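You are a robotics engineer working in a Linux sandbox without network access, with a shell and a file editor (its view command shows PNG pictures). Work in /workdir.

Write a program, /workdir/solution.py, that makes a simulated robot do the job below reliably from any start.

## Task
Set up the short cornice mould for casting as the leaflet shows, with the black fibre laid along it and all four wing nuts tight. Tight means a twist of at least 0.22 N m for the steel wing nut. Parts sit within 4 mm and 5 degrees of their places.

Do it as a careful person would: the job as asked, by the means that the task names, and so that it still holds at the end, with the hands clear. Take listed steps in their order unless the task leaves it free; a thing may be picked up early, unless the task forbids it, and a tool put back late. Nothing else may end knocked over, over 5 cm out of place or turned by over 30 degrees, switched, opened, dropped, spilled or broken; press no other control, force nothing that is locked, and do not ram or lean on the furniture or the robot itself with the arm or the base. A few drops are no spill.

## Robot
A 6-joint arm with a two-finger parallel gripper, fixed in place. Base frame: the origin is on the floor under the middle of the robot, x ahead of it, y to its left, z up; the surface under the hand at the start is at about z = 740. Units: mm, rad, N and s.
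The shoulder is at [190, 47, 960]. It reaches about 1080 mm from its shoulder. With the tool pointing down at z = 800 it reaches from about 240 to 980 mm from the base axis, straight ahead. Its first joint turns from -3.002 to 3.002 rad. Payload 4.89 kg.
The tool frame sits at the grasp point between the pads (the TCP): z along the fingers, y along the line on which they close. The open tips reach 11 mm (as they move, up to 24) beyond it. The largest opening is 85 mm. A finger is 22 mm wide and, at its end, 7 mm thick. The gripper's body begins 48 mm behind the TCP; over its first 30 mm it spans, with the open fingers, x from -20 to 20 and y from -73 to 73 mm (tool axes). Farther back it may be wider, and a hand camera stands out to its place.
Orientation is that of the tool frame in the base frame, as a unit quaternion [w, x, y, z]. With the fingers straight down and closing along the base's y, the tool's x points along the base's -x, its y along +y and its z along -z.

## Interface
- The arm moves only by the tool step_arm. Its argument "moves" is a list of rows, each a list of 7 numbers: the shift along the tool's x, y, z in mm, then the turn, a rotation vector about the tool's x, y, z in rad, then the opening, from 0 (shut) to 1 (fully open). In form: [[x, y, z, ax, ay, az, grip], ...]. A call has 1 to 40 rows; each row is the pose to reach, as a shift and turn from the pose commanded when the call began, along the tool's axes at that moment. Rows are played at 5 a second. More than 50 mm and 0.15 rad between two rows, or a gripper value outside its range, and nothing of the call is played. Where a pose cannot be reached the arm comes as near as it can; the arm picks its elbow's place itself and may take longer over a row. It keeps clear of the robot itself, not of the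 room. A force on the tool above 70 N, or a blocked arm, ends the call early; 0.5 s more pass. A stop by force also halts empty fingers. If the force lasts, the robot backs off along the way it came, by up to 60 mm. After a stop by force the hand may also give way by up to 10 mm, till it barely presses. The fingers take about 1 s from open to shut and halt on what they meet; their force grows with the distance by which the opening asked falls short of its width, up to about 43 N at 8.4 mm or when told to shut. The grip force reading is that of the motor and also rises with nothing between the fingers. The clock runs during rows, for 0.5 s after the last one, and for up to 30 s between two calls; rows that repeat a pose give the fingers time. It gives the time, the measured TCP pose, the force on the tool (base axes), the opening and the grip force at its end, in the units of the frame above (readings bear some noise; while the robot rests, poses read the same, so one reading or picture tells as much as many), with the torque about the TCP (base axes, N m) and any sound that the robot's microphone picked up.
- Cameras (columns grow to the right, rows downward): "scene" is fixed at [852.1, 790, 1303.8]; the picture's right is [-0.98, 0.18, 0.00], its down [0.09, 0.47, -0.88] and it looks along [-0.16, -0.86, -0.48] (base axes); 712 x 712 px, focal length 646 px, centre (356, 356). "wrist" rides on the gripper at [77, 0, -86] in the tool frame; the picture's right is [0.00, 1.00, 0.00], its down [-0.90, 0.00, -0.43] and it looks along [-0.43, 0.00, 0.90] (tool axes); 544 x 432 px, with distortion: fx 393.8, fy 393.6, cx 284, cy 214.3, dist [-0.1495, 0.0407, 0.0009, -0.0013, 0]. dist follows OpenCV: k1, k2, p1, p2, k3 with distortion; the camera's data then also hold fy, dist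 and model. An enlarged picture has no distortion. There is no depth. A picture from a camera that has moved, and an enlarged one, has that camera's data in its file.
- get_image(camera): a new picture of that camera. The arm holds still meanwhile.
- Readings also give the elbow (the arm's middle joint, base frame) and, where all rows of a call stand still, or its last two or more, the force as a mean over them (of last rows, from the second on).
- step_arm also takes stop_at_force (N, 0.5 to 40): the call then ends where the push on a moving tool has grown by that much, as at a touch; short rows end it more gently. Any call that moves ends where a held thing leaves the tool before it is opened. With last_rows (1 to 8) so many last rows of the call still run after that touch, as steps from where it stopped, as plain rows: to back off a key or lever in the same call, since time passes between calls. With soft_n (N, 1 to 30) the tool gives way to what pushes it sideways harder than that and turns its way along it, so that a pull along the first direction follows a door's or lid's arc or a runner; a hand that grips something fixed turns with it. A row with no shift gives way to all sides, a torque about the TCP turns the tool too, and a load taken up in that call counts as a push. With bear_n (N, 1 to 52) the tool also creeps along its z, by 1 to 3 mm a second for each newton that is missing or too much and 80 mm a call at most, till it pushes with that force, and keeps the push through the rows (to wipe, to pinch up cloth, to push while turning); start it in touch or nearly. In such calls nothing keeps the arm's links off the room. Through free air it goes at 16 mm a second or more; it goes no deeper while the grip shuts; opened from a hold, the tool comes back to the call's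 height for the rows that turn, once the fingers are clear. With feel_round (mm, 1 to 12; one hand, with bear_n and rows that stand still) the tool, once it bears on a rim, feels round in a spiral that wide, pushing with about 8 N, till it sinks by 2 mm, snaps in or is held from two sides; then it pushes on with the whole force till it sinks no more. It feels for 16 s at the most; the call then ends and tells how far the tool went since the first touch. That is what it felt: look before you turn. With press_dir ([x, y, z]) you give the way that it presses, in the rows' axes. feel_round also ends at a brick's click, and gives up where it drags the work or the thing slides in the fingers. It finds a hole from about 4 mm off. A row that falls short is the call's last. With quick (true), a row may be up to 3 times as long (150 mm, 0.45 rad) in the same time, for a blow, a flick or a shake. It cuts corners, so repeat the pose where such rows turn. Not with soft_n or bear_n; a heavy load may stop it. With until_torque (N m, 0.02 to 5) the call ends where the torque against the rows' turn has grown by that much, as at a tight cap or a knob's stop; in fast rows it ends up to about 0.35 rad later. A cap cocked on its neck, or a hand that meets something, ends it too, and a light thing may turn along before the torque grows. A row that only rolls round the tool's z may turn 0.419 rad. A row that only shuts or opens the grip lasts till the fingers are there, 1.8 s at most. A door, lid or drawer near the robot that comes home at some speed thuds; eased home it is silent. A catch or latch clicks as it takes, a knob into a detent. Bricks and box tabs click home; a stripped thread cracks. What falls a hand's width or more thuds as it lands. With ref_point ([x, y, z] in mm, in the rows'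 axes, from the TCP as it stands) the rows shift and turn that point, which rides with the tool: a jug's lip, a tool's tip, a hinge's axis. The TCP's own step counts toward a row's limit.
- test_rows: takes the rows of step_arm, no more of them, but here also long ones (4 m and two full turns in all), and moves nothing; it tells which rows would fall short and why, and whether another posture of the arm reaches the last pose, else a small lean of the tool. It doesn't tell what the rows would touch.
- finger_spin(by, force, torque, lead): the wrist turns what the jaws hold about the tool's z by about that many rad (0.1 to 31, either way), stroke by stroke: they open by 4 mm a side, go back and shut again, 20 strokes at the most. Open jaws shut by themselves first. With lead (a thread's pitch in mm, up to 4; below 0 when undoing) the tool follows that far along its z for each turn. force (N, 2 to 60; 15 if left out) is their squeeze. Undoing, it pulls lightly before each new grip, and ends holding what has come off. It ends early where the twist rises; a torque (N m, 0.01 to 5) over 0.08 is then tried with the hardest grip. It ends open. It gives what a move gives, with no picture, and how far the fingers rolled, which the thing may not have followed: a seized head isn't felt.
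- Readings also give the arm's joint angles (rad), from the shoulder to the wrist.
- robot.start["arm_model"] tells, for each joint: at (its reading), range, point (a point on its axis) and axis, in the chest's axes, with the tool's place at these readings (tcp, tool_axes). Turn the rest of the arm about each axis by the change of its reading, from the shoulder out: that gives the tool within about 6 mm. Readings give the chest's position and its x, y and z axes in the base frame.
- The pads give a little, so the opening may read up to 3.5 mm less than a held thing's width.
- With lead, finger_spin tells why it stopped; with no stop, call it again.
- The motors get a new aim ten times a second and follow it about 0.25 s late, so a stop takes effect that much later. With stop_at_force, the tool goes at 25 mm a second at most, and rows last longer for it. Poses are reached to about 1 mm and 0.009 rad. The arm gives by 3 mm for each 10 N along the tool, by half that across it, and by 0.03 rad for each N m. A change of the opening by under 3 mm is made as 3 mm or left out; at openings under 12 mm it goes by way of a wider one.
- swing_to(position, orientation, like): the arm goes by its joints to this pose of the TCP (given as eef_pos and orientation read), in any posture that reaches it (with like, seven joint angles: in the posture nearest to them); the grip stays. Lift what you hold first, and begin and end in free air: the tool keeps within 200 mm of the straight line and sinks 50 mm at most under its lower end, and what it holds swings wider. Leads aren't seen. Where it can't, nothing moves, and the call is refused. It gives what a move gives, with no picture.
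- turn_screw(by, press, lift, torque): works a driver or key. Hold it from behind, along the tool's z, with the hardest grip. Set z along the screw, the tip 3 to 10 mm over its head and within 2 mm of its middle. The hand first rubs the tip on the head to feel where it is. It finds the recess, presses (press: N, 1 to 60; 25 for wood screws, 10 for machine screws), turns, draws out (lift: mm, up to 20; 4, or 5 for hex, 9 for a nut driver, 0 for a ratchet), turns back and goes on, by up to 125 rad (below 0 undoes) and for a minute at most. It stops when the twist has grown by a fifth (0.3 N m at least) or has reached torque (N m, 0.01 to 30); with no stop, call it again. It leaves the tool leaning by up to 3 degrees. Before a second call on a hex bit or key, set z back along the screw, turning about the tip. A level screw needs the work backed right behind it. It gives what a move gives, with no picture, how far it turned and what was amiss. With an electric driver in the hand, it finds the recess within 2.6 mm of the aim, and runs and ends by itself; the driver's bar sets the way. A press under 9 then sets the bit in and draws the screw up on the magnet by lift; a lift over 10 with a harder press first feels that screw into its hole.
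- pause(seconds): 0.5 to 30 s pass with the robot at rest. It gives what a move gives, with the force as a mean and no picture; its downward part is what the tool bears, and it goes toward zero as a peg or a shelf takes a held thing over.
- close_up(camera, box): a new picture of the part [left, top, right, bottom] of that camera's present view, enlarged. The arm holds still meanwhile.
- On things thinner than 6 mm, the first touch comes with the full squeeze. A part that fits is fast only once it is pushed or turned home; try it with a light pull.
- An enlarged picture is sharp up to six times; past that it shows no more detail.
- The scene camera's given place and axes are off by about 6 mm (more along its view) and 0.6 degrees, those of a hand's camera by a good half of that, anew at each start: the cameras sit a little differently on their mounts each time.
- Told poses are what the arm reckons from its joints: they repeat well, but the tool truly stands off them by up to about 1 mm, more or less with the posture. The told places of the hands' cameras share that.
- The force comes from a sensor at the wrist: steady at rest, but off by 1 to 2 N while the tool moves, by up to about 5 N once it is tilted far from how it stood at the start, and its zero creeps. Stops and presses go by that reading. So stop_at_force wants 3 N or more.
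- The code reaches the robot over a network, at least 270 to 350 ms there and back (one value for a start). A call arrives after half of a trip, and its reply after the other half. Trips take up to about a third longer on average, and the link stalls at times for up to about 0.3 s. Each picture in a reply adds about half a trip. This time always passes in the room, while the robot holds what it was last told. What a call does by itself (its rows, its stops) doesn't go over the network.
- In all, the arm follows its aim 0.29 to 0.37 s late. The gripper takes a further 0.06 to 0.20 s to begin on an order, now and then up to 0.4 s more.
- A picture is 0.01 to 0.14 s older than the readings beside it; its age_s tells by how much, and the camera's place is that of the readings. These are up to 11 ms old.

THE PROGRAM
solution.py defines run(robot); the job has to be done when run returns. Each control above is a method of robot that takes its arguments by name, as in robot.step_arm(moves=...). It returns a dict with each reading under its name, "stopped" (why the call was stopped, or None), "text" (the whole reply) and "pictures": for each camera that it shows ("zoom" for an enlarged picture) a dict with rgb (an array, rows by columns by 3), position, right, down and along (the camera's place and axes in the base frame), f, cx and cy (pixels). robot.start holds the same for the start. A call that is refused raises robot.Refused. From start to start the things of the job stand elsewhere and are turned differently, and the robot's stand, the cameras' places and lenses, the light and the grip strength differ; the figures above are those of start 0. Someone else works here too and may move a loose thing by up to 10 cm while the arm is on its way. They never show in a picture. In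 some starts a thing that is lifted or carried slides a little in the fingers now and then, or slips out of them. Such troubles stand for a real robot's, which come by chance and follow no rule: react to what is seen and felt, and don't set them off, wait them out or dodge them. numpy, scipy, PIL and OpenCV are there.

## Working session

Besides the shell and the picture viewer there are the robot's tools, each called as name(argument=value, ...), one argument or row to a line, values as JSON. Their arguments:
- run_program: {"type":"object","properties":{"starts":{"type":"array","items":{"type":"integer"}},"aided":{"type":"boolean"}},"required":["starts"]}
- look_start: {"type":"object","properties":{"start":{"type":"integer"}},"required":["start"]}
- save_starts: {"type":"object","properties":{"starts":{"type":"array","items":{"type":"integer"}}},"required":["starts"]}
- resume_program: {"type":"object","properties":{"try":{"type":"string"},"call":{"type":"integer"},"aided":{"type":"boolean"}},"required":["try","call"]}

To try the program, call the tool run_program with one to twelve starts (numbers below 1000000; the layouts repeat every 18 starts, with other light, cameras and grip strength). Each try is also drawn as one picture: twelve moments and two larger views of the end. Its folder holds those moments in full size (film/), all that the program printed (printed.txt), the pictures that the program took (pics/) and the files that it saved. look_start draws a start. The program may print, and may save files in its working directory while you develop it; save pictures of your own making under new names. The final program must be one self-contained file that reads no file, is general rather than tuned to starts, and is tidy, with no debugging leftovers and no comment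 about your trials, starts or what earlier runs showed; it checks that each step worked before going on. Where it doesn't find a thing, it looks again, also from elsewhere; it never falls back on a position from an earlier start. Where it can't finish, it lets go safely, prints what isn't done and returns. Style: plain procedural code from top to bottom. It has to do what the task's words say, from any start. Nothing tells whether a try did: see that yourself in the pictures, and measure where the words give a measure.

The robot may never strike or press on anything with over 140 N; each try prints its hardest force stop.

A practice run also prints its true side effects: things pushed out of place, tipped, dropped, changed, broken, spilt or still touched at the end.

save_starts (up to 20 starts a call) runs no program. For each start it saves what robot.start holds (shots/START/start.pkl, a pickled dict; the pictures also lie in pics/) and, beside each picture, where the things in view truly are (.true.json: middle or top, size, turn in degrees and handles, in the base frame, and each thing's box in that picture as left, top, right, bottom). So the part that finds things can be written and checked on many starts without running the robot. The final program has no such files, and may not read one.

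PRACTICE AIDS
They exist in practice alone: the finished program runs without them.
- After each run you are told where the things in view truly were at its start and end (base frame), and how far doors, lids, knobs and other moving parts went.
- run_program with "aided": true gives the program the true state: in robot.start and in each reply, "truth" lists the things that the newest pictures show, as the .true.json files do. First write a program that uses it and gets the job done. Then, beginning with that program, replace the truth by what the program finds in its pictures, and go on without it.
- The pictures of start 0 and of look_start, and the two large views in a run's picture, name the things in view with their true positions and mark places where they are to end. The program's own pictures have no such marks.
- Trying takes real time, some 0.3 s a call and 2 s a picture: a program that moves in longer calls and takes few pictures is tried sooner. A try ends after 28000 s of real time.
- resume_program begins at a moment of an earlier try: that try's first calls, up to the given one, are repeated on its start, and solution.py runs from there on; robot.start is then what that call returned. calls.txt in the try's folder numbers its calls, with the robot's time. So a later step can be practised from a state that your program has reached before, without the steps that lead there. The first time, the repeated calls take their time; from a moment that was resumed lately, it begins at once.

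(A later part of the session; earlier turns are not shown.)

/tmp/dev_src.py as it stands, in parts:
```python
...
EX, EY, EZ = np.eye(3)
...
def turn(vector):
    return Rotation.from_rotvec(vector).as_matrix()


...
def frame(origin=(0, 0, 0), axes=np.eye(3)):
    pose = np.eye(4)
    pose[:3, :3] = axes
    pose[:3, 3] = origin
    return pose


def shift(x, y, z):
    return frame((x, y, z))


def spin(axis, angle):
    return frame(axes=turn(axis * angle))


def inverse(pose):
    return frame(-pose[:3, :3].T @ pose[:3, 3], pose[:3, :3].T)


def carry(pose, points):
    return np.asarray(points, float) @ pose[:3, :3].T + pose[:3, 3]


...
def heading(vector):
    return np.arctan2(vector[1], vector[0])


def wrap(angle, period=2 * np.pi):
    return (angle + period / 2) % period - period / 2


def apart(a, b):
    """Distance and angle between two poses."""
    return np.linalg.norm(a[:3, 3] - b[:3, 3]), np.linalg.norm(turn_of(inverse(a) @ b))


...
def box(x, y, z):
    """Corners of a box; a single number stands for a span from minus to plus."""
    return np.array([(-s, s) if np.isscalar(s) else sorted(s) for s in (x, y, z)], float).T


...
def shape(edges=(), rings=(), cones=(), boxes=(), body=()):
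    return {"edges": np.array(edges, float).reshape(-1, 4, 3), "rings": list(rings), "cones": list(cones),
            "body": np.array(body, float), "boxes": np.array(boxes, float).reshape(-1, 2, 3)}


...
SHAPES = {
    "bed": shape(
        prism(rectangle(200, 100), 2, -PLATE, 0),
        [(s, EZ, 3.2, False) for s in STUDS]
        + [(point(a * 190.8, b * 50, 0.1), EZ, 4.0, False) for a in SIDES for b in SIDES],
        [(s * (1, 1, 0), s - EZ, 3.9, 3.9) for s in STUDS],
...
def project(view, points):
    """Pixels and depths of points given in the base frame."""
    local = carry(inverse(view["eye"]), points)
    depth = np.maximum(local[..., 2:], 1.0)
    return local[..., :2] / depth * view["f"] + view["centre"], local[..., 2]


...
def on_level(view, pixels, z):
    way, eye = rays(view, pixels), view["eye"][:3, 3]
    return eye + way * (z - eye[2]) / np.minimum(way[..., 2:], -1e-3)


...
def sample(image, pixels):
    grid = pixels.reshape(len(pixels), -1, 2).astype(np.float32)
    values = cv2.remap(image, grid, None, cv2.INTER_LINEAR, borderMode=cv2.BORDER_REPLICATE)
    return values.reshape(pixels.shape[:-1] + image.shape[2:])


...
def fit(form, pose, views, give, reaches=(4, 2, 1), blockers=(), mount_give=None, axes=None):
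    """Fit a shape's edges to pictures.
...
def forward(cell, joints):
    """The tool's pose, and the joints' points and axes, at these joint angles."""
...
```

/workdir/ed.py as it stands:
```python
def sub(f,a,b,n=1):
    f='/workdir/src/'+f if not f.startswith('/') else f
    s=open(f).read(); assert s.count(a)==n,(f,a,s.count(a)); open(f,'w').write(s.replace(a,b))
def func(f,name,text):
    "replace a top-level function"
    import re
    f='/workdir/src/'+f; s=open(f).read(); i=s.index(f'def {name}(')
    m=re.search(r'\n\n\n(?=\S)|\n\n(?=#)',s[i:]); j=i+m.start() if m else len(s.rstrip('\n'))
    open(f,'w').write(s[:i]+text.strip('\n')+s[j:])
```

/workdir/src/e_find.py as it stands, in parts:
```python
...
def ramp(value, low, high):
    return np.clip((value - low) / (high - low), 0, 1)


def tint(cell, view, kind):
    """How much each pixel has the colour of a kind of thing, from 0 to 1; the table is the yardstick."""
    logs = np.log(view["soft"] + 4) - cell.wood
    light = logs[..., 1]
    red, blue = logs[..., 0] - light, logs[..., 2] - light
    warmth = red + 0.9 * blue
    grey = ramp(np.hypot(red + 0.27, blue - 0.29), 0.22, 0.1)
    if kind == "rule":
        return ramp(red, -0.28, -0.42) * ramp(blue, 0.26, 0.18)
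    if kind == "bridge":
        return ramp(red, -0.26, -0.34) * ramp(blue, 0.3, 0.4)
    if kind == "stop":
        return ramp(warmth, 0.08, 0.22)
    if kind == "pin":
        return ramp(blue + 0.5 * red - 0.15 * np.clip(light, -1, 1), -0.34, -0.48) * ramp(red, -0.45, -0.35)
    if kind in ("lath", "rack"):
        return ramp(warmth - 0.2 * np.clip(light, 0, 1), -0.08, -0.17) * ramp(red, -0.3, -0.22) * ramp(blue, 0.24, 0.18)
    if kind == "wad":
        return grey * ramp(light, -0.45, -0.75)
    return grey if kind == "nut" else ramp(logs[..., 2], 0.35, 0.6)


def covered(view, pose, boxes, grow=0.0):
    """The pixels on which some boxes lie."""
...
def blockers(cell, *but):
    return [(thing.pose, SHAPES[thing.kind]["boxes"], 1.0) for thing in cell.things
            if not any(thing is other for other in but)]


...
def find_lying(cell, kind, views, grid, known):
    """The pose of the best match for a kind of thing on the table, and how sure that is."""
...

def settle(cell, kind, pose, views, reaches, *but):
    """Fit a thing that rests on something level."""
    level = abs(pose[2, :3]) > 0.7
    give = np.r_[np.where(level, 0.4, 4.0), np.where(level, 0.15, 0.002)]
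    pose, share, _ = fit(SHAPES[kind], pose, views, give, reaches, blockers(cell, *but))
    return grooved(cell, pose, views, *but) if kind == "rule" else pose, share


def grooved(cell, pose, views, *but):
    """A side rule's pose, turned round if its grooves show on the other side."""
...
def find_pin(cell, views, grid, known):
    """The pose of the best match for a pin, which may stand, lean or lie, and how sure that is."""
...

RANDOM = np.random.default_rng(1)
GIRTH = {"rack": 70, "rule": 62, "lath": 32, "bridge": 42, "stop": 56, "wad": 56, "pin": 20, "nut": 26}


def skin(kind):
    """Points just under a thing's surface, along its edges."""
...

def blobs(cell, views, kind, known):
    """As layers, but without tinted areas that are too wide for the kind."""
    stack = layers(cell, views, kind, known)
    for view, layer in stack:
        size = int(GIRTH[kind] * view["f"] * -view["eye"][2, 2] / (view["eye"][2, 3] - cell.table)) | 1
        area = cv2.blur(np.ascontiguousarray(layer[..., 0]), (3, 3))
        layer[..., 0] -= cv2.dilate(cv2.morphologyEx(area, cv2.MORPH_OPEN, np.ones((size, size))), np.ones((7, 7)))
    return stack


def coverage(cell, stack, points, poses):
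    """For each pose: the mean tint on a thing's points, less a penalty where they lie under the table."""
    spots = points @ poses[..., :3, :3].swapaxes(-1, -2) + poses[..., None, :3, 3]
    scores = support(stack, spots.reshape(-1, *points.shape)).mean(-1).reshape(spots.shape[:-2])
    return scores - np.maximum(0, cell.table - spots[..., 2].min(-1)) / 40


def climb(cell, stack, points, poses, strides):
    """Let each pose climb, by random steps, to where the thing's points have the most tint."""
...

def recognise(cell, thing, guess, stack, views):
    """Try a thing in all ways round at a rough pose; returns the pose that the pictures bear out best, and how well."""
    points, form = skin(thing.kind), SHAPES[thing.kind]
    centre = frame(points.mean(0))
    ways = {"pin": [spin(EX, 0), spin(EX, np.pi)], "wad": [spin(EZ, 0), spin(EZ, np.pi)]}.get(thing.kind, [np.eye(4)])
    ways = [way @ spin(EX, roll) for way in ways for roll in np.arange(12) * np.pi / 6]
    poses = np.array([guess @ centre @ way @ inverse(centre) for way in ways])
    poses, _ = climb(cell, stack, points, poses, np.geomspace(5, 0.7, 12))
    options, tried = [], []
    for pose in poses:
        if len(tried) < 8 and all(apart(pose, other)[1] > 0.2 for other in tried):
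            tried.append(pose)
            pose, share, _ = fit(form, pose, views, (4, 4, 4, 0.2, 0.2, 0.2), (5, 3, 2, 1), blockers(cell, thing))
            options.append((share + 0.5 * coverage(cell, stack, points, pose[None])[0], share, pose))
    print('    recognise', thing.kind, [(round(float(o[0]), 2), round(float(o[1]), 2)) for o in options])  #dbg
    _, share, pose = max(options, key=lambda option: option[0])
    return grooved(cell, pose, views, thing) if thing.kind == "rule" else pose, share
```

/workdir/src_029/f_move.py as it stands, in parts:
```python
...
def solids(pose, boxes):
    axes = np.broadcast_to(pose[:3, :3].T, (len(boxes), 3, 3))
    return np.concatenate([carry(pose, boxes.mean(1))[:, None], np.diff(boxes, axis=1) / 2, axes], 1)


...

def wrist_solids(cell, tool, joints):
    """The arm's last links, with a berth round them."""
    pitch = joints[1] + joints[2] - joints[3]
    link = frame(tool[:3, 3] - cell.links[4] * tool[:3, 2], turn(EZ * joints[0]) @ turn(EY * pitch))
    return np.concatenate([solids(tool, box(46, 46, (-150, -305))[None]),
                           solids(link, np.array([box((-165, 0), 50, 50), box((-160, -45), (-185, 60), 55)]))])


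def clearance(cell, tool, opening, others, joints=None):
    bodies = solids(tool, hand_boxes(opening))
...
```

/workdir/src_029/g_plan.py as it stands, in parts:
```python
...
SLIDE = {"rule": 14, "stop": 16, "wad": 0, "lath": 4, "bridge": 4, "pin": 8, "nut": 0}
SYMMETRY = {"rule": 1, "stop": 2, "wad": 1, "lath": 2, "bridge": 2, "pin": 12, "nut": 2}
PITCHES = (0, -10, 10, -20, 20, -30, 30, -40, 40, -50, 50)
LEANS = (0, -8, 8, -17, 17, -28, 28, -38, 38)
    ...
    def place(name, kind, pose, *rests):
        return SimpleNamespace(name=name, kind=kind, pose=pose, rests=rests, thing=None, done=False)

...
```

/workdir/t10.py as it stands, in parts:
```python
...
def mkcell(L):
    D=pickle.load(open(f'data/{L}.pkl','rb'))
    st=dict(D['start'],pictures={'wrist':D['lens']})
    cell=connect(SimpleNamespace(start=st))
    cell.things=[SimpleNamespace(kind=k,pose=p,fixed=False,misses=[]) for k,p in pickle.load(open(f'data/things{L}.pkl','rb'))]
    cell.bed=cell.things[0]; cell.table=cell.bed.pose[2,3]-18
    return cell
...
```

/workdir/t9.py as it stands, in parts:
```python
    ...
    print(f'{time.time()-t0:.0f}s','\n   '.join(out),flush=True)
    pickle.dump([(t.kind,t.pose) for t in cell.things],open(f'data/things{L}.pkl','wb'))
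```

View /tmp/v.png

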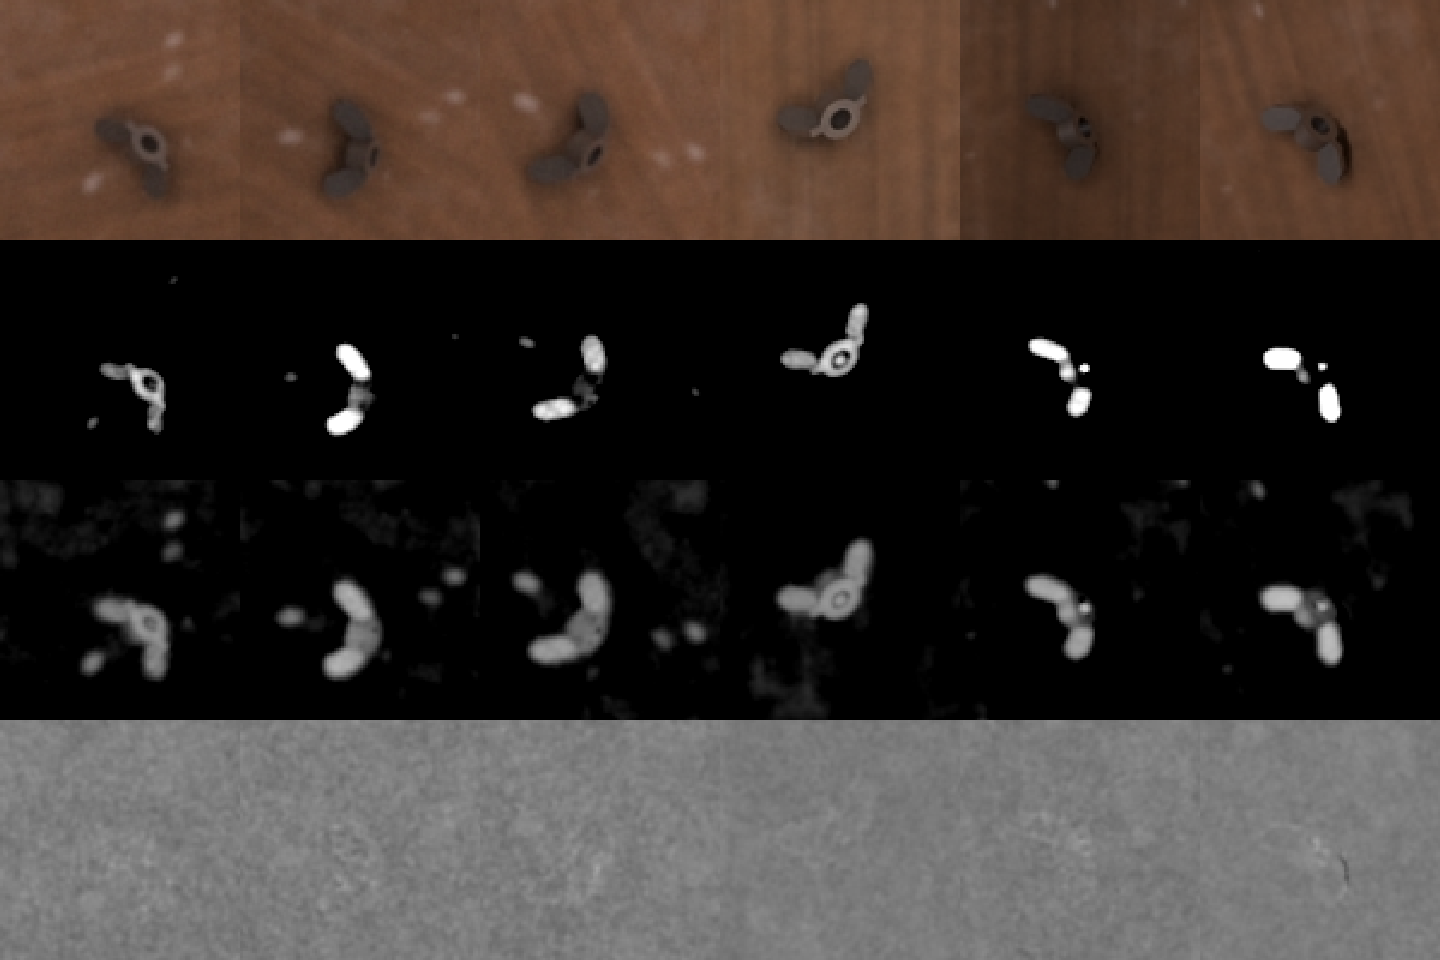

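```bash
cd /workdir && python3 - <<'E'
from ed import *
sub('e_find.py','''    grey = ramp(np.hypot(red + 0.27, blue - 0.29), 0.22, 0.1)
''','')
sub('e_find.py','''        return grey * ramp(light, -0.45, -0.75)
    return grey if kind == "nut" else ramp(logs[..., 2], 0.35, 0.6)''','''        return ramp(np.hypot(red + 0.27, blue - 0.29), 0.22, 0.1) * ramp(light, -0.45, -0.75)
    if kind == "nut":
        return ramp(abs(blue - red - 0.56), 0.43, 0.23) * ramp(abs(red + 0.93 * blue), 0.19, 0.11)
    return ramp(logs[..., 2], 0.35, 0.6)''')
E
python3 t17.py; sed -i 's/pickle.dump(\[(t.kind/0 and pickle.dump([(t.kind/' t9.py; sed -i 's/0 and pickle.dump(\[(t.kind,t.pose) for t in cell.things\],open(f.data\/things{L}.pkl.,.wb.))/pass/' t9.py; tail -1 t9.py; (python3 t9.py 0 1 2 3 4 5 6 7 8 | grep nut > /tmp/a & python3 t9.py 9 10 11 12 13 14 15 16 17 | grep nut > /tmp/b; wait; cat /tmp/a /tmp/b)
```

```text
029_start3 nut [(array([527.,  55.,  -6.]), 0.78)]
    recognise nut [(1.22, 0.85), (0.84, 0.53), (0.82, 0.53), (0.7, 0.43), (0.83, 0.55)]
  -> 0.8520710059171598 [526.1   54.77  -6.56] up [ 0.02 -0.86 -0.51] 0.2 0.4s
029_start7 nut [(array([497., 115.,  -6.]), 0.86)]
    recognise nut [(1.26, 0.85), (1.28, 0.86), (1.01, 0.79), (1.02, 0.78), (0.95, 0.61), (0.99, 0.69), (1.03, 0.7), (0.84, 0.62)]
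  -> 0.8648648648648649 [496.71 114.99  -5.76] up [-0.   -0.87 -0.49] 0.2 0.6s
029_start3 (472, 474, 476) 472 is not in list
029_start2 nut [(array([ 351., -164.,   -3.]), 0.97)]
    recognise nut [(1.32, 0.86), (1.08, 0.66), (1.04, 0.61), (1.05, 0.63), (1.31, 0.86), (0.93, 0.55)]
  -> 0.8622754491017964 [ 350.93 -162.41   -5.46] up [-0.01  0.86 -0.51] 0.2 0.5s
029_start4 nut [(array([500., 104.,  -3.]), 0.9)]
    recognise nut [(1.22, 0.83), (0.85, 0.6), (0.93, 0.58), (0.97, 0.61), (0.98, 0.61)]
  -> 0.8348082595870207 [498.34 106.1   -6.16] up [-0.01  0.86 -0.51] 0.2 0.4s
029_start4 bridge [(array([-247.,   28.,   -5.]), 0.88)]
    recognise bridge [(1.11, 0.7), (0.72, 0.39), (0.7, 0.39), (0.58, 0.37), (0.88, 0.58)]
  -> 0.7006802721088435 [-246.56   27.62   -7.71] up [-0. -1. -0.] 0.1 0.5s
    pass
   nut | 0.82/0.88 | 0.81/0.86 | 0.76/0.91 1.3 | 0.82/0.79 | x 0.51/0.39
   nut | 0.86/0.95 | 0.81/0.88 | 0.81/0.80 0.7 | 0.80/0.70 | x 0.58/0.54
   nut | 0.82/0.96 | 0.81/0.94 | 0.81/0.89 | 0.77/0.83 1.3 | x 0.55/0.51
   nut | 0.76/0.88 | 0.75/0.85 | 0.76/0.80 1.1 | 0.77/0.75 | x 0.63/0.61
   nut | 0.80/0.86 | 0.81/0.83 0.9 | 0.79/0.82 | 0.76/0.81 | x 0.55/0.69
   nut | 0.82/0.98 3.1 | 0.86/0.93 | 0.87/0.90 | 0.81/0.77 | x 0.58/0.41
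   nut | 0.83/0.88 | 0.80/0.90 | 0.79/0.85 1.0 | 0.78/0.83 | x 0.57/0.56
   nut | 0.82/0.88 0.7 | 0.83/0.86 | 0.80/0.86 | 0.74/0.77 | x 0.56/0.69
   nut | 0.86/0.92 | 0.81/0.87 | 0.81/0.86 1.1 | 0.82/0.83 | x 0.60/0.70
   nut | 0.84/0.90 | 0.83/0.85 | 0.81/0.85 | 0.79/0.81 1.7 | x 0.57/0.56
   nut | 0.85/0.87 | 0.81/0.85 | 0.83/0.82 | 0.81/0.82 1.3 | x 0.59/0.71
   nut | 0.86/0.94 | 0.78/0.87 0.5 | 0.80/0.83 | 0.79/0.77 | x 0.55/0.66
   nut | 0.83/0.93 1.3 | 0.83/0.84 | 0.82/0.78 | 0.79/0.79 | x 0.59/0.70
   nut | 0.83/0.86 2.1 | 0.81/0.86 | 0.81/0.81 | 0.78/0.82 | x 0.55/0.69
   nut | 0.78/0.97 | 0.79/0.85 1.2 | 0.81/0.82 | 0.75/0.80 | x 0.54/0.65
   nut | 0.83/0.91 1.2 | 0.81/0.87 | 0.72/0.85 | 0.77/0.76 | x 0.55/0.44
   nut | 0.87/0.88 | 0.83/0.89 | 0.83/0.85 | 0.80/0.79 1.2 | x 0.55/0.62
   nut | 0.78/0.84 | 0.77/0.84 | 0.80/0.81 1.1 | 0.76/0.81 | x 0.52/0.54
```

```bash
cd /workdir && python3 - <<'E'
from ed import *
# ---- e_find
func('e_find.py','layers','''
def layer_of(view, evidence, known):
    """A view with its evidence, and with the pixels that are free of the fingers and of known things."""
    taken = np.zeros(view["rgb"].shape[:2], bool)
    for pose, boxes, grow in view["blockers"] + known:
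        taken |= covered(view, pose, boxes, grow)
    return view, np.dstack([evidence, ~taken]).astype(np.float32)


def layers(cell, views, kind, known):
    """The layers of a kind's tint. Grey areas that are too wide for a wing nut are left out."""
    stack = []
    for view in views:
        evidence = tint(cell, view, kind)
        if kind == "nut":
            size = int(26 * view["f"] * -view["eye"][2, 2] / (view["eye"][2, 3] - cell.table)) | 1
            wide = cv2.morphologyEx(cv2.blur(evidence, (3, 3)), cv2.MORPH_OPEN, np.ones((size, size)))
            evidence = np.maximum(0, evidence - cv2.dilate(wide, np.ones((5, 5))))
        stack.append(layer_of(view, evidence, known))
    return stack


def novelty(view, before, level):
    """How much each pixel differs from an earlier picture that was taken from nearly the same place."""
    pixels = np.indices(view["rgb"].shape[:2])[::-1].transpose(1, 2, 0)
    earlier = sample(before["soft"], project(before, on_level(view, pixels, level))[0])
    change = np.log((view["soft"] + 10) / (earlier + 10))
    return ramp(abs(change - np.median(change, (0, 1))).max(2), 0.06, 0.2)
''')
s=open('src/e_find.py').read()
i=s.index('def blobs('); j=s.index('def coverage(')
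s=s[:i]+s[j:]
s=s.replace('''GIRTH = {"rack": 70, "rule": 62, "lath": 32, "bridge": 42, "stop": 56, "wad": 56, "pin": 20, "nut": 26}\n''','')
s=s.replace('bears out best, and how well."""','bear out best, and how well."""')
open('src/e_find.py','w').write(s)
func('e_find.py','settle','''
def settle(cell, kind, pose, views, reaches, *but):
    """Fit a thing that keeps its height and its slant."""
    give = (4, 4, 0.4, 0.002, 0.002, 0.15)
    pose, share, _ = fit(SHAPES[kind], pose, views, give, reaches, blockers(cell, *but), axes=np.eye(3))
    return grooved(cell, pose, views, *but) if kind == "rule" else pose, share
''')
func('e_find.py','find','''
def masks(cell, kinds, *but):
    return [(thing.pose, SHAPES[thing.kind]["boxes"], 1.5) for thing in cell.things
            if thing.kind in kinds and not any(thing is other for other in but)]


def lookalikes(kind):
    return kind, "leaflet", *{"nut": ("bed", "wad"), "lath": ("rack",)}.get(kind, ())


def find(cell, kind, views, grid):
    """Find one more thing of a kind, beside those that are known."""
    known = masks(cell, SHAPES if kind == "nut" else lookalikes(kind))
    return find_pin(cell, views, grid, known) if kind == "pin" else find_lying(cell, kind, views, grid, known)
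''')
func('e_find.py','recognise','''
def recognise(cell, thing, guess, stack, views):
    """Try a thing all ways round at a rough pose; returns the pose that the pictures bear out best, and how well."""
    kind, points = thing.kind, skin(thing.kind)
    centre = frame(points.mean(0))
    if kind == "wad":
        level = frame(carry(guess, points.mean(0))) @ spin(EZ, heading(guess[:3, 0]))
        poses = [level @ spin(EZ, yaw) @ inverse(centre) for yaw in np.arange(6) * np.pi / 3]
    else:
        ways = [spin(EZ, yaw) @ spin(EX, roll) for yaw in (0, np.pi) for roll in np.arange(12) * np.pi / 6]
        poses = np.array([guess @ centre @ way @ inverse(centre) for way in ways])
        poses = climb(cell, stack, points, poses, np.geomspace(5, 0.7, 12))[0]
    options, tried = [], []
    for pose in (upright(kind, pose) for pose in poses):
        if len(tried) < 8 and all(misfit(kind, pose, other)[1] > 0.17 for other in tried):
            tried.append(pose)
            pose, share, _ = fit(SHAPES[kind], pose, views, (4, 4, 4, 0.2, 0.2, 0.2), (5, 3, 2, 1), blockers(cell, thing))
            options.append((share + 0.5 * coverage(cell, stack, points, pose[None])[0], share, pose))
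    print('    recognise', thing.kind, [(round(float(o[0]), 2), round(float(o[1]), 2)) for o in options])  #dbg
    _, share, pose = max(options, key=lambda option: option[0])
    return grooved(cell, pose, views, thing) if kind == "rule" else pose, share


def upright(kind, pose):
    """A lath is the same upside down: of its two poses, the one with the top up."""
    return pose @ shift(0, 0, 20) @ spin(EX, np.pi) if kind == "lath" and pose[2, 2] < 0 else pose


def nearest_variant(kind, pose, other):
    """Of the poses in which a thing fills the same place, the one that is most like another."""
    error = inverse(pose) @ other
    yaw = np.arctan2(error[1, 0] - error[0, 1], error[0, 0] + error[1, 1])
    return pose @ spin(EZ, yaw if kind == "pin" else yaw - wrap(yaw, 2 * np.pi / SYMMETRY[kind]))


def misfit(kind, pose, other):
    return apart(nearest_variant(kind, pose, other), other)
''')
sub('e_find.py','RANDOM = np.random.default_rng(1)\n','RANDOM = np.random.default_rng(1)\nSYMMETRY = {"rack": 2, "rule": 1, "stop": 2, "wad": 1, "lath": 2, "bridge": 2, "pin": 12, "nut": 2}\n')
sub('g_plan.py','SYMMETRY = {"rule": 1, "stop": 2, "wad": 1, "lath": 2, "bridge": 2, "pin": 12, "nut": 2}\n','')
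# ---- f_move
func('f_move.py','wrist_solids','''
def wrist_solids(cell, tool, joints):
    """The arm's last links, with a berth round them."""
    _, forearm, aside, elbow, hand = cell.links
    link = frame(tool[:3, 3] - hand * tool[:3, 2], turn(EZ * joints[0]) @ turn(EY * (joints[1] + joints[2] - joints[3])))
    return np.concatenate([solids(tool, box(46, 46, (-150, -305))[None]),
                           solids(link, np.array([box((-165, 0), 50, 50), box((-160, -45), (-185, 60), 55)])),
                           solids(link @ shift(-elbow, -aside, 0) @ spin(EY, joints[3]), box(45, 50, (-forearm, 0))[None])])
''')
E
python3 - <<'E'
import sys; sys.argv=['x']
from t10 import *
cell=mkcell(2); print(cell.links)
for j in (cell.joints, cell.joints+0.3):
    tool,piv,ax=forward(cell,j); S=wrist_solids(cell,tool,j); print(piv[2],piv[3],S[-1][0],S[-1][0]+S[-1][4]*S[-1][1][2],S[-1][0]-S[-1][4]*S[-1][1][2])
E
```

```text
(np.float64(425.0105477494236), np.float64(392.005033101482), np.float64(133.97930871109116), np.float64(100.02047532736685), np.float64(242.0372978697045))
[  57.4    7.1 1384.9] [ 443.8   -6.3 1320. ] [ 250.4   -6.5 1352.5] [ 443.5  -13.3 1320.1] [  57.2    0.2 1384.9]
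[ 176.8   38.9 1366.8] [ 449.4  113.  1095. ] [ 314.9   69.3 1230.9] [ 451.2  106.3 1095. ] [ 178.6   32.3 1366.8]
```

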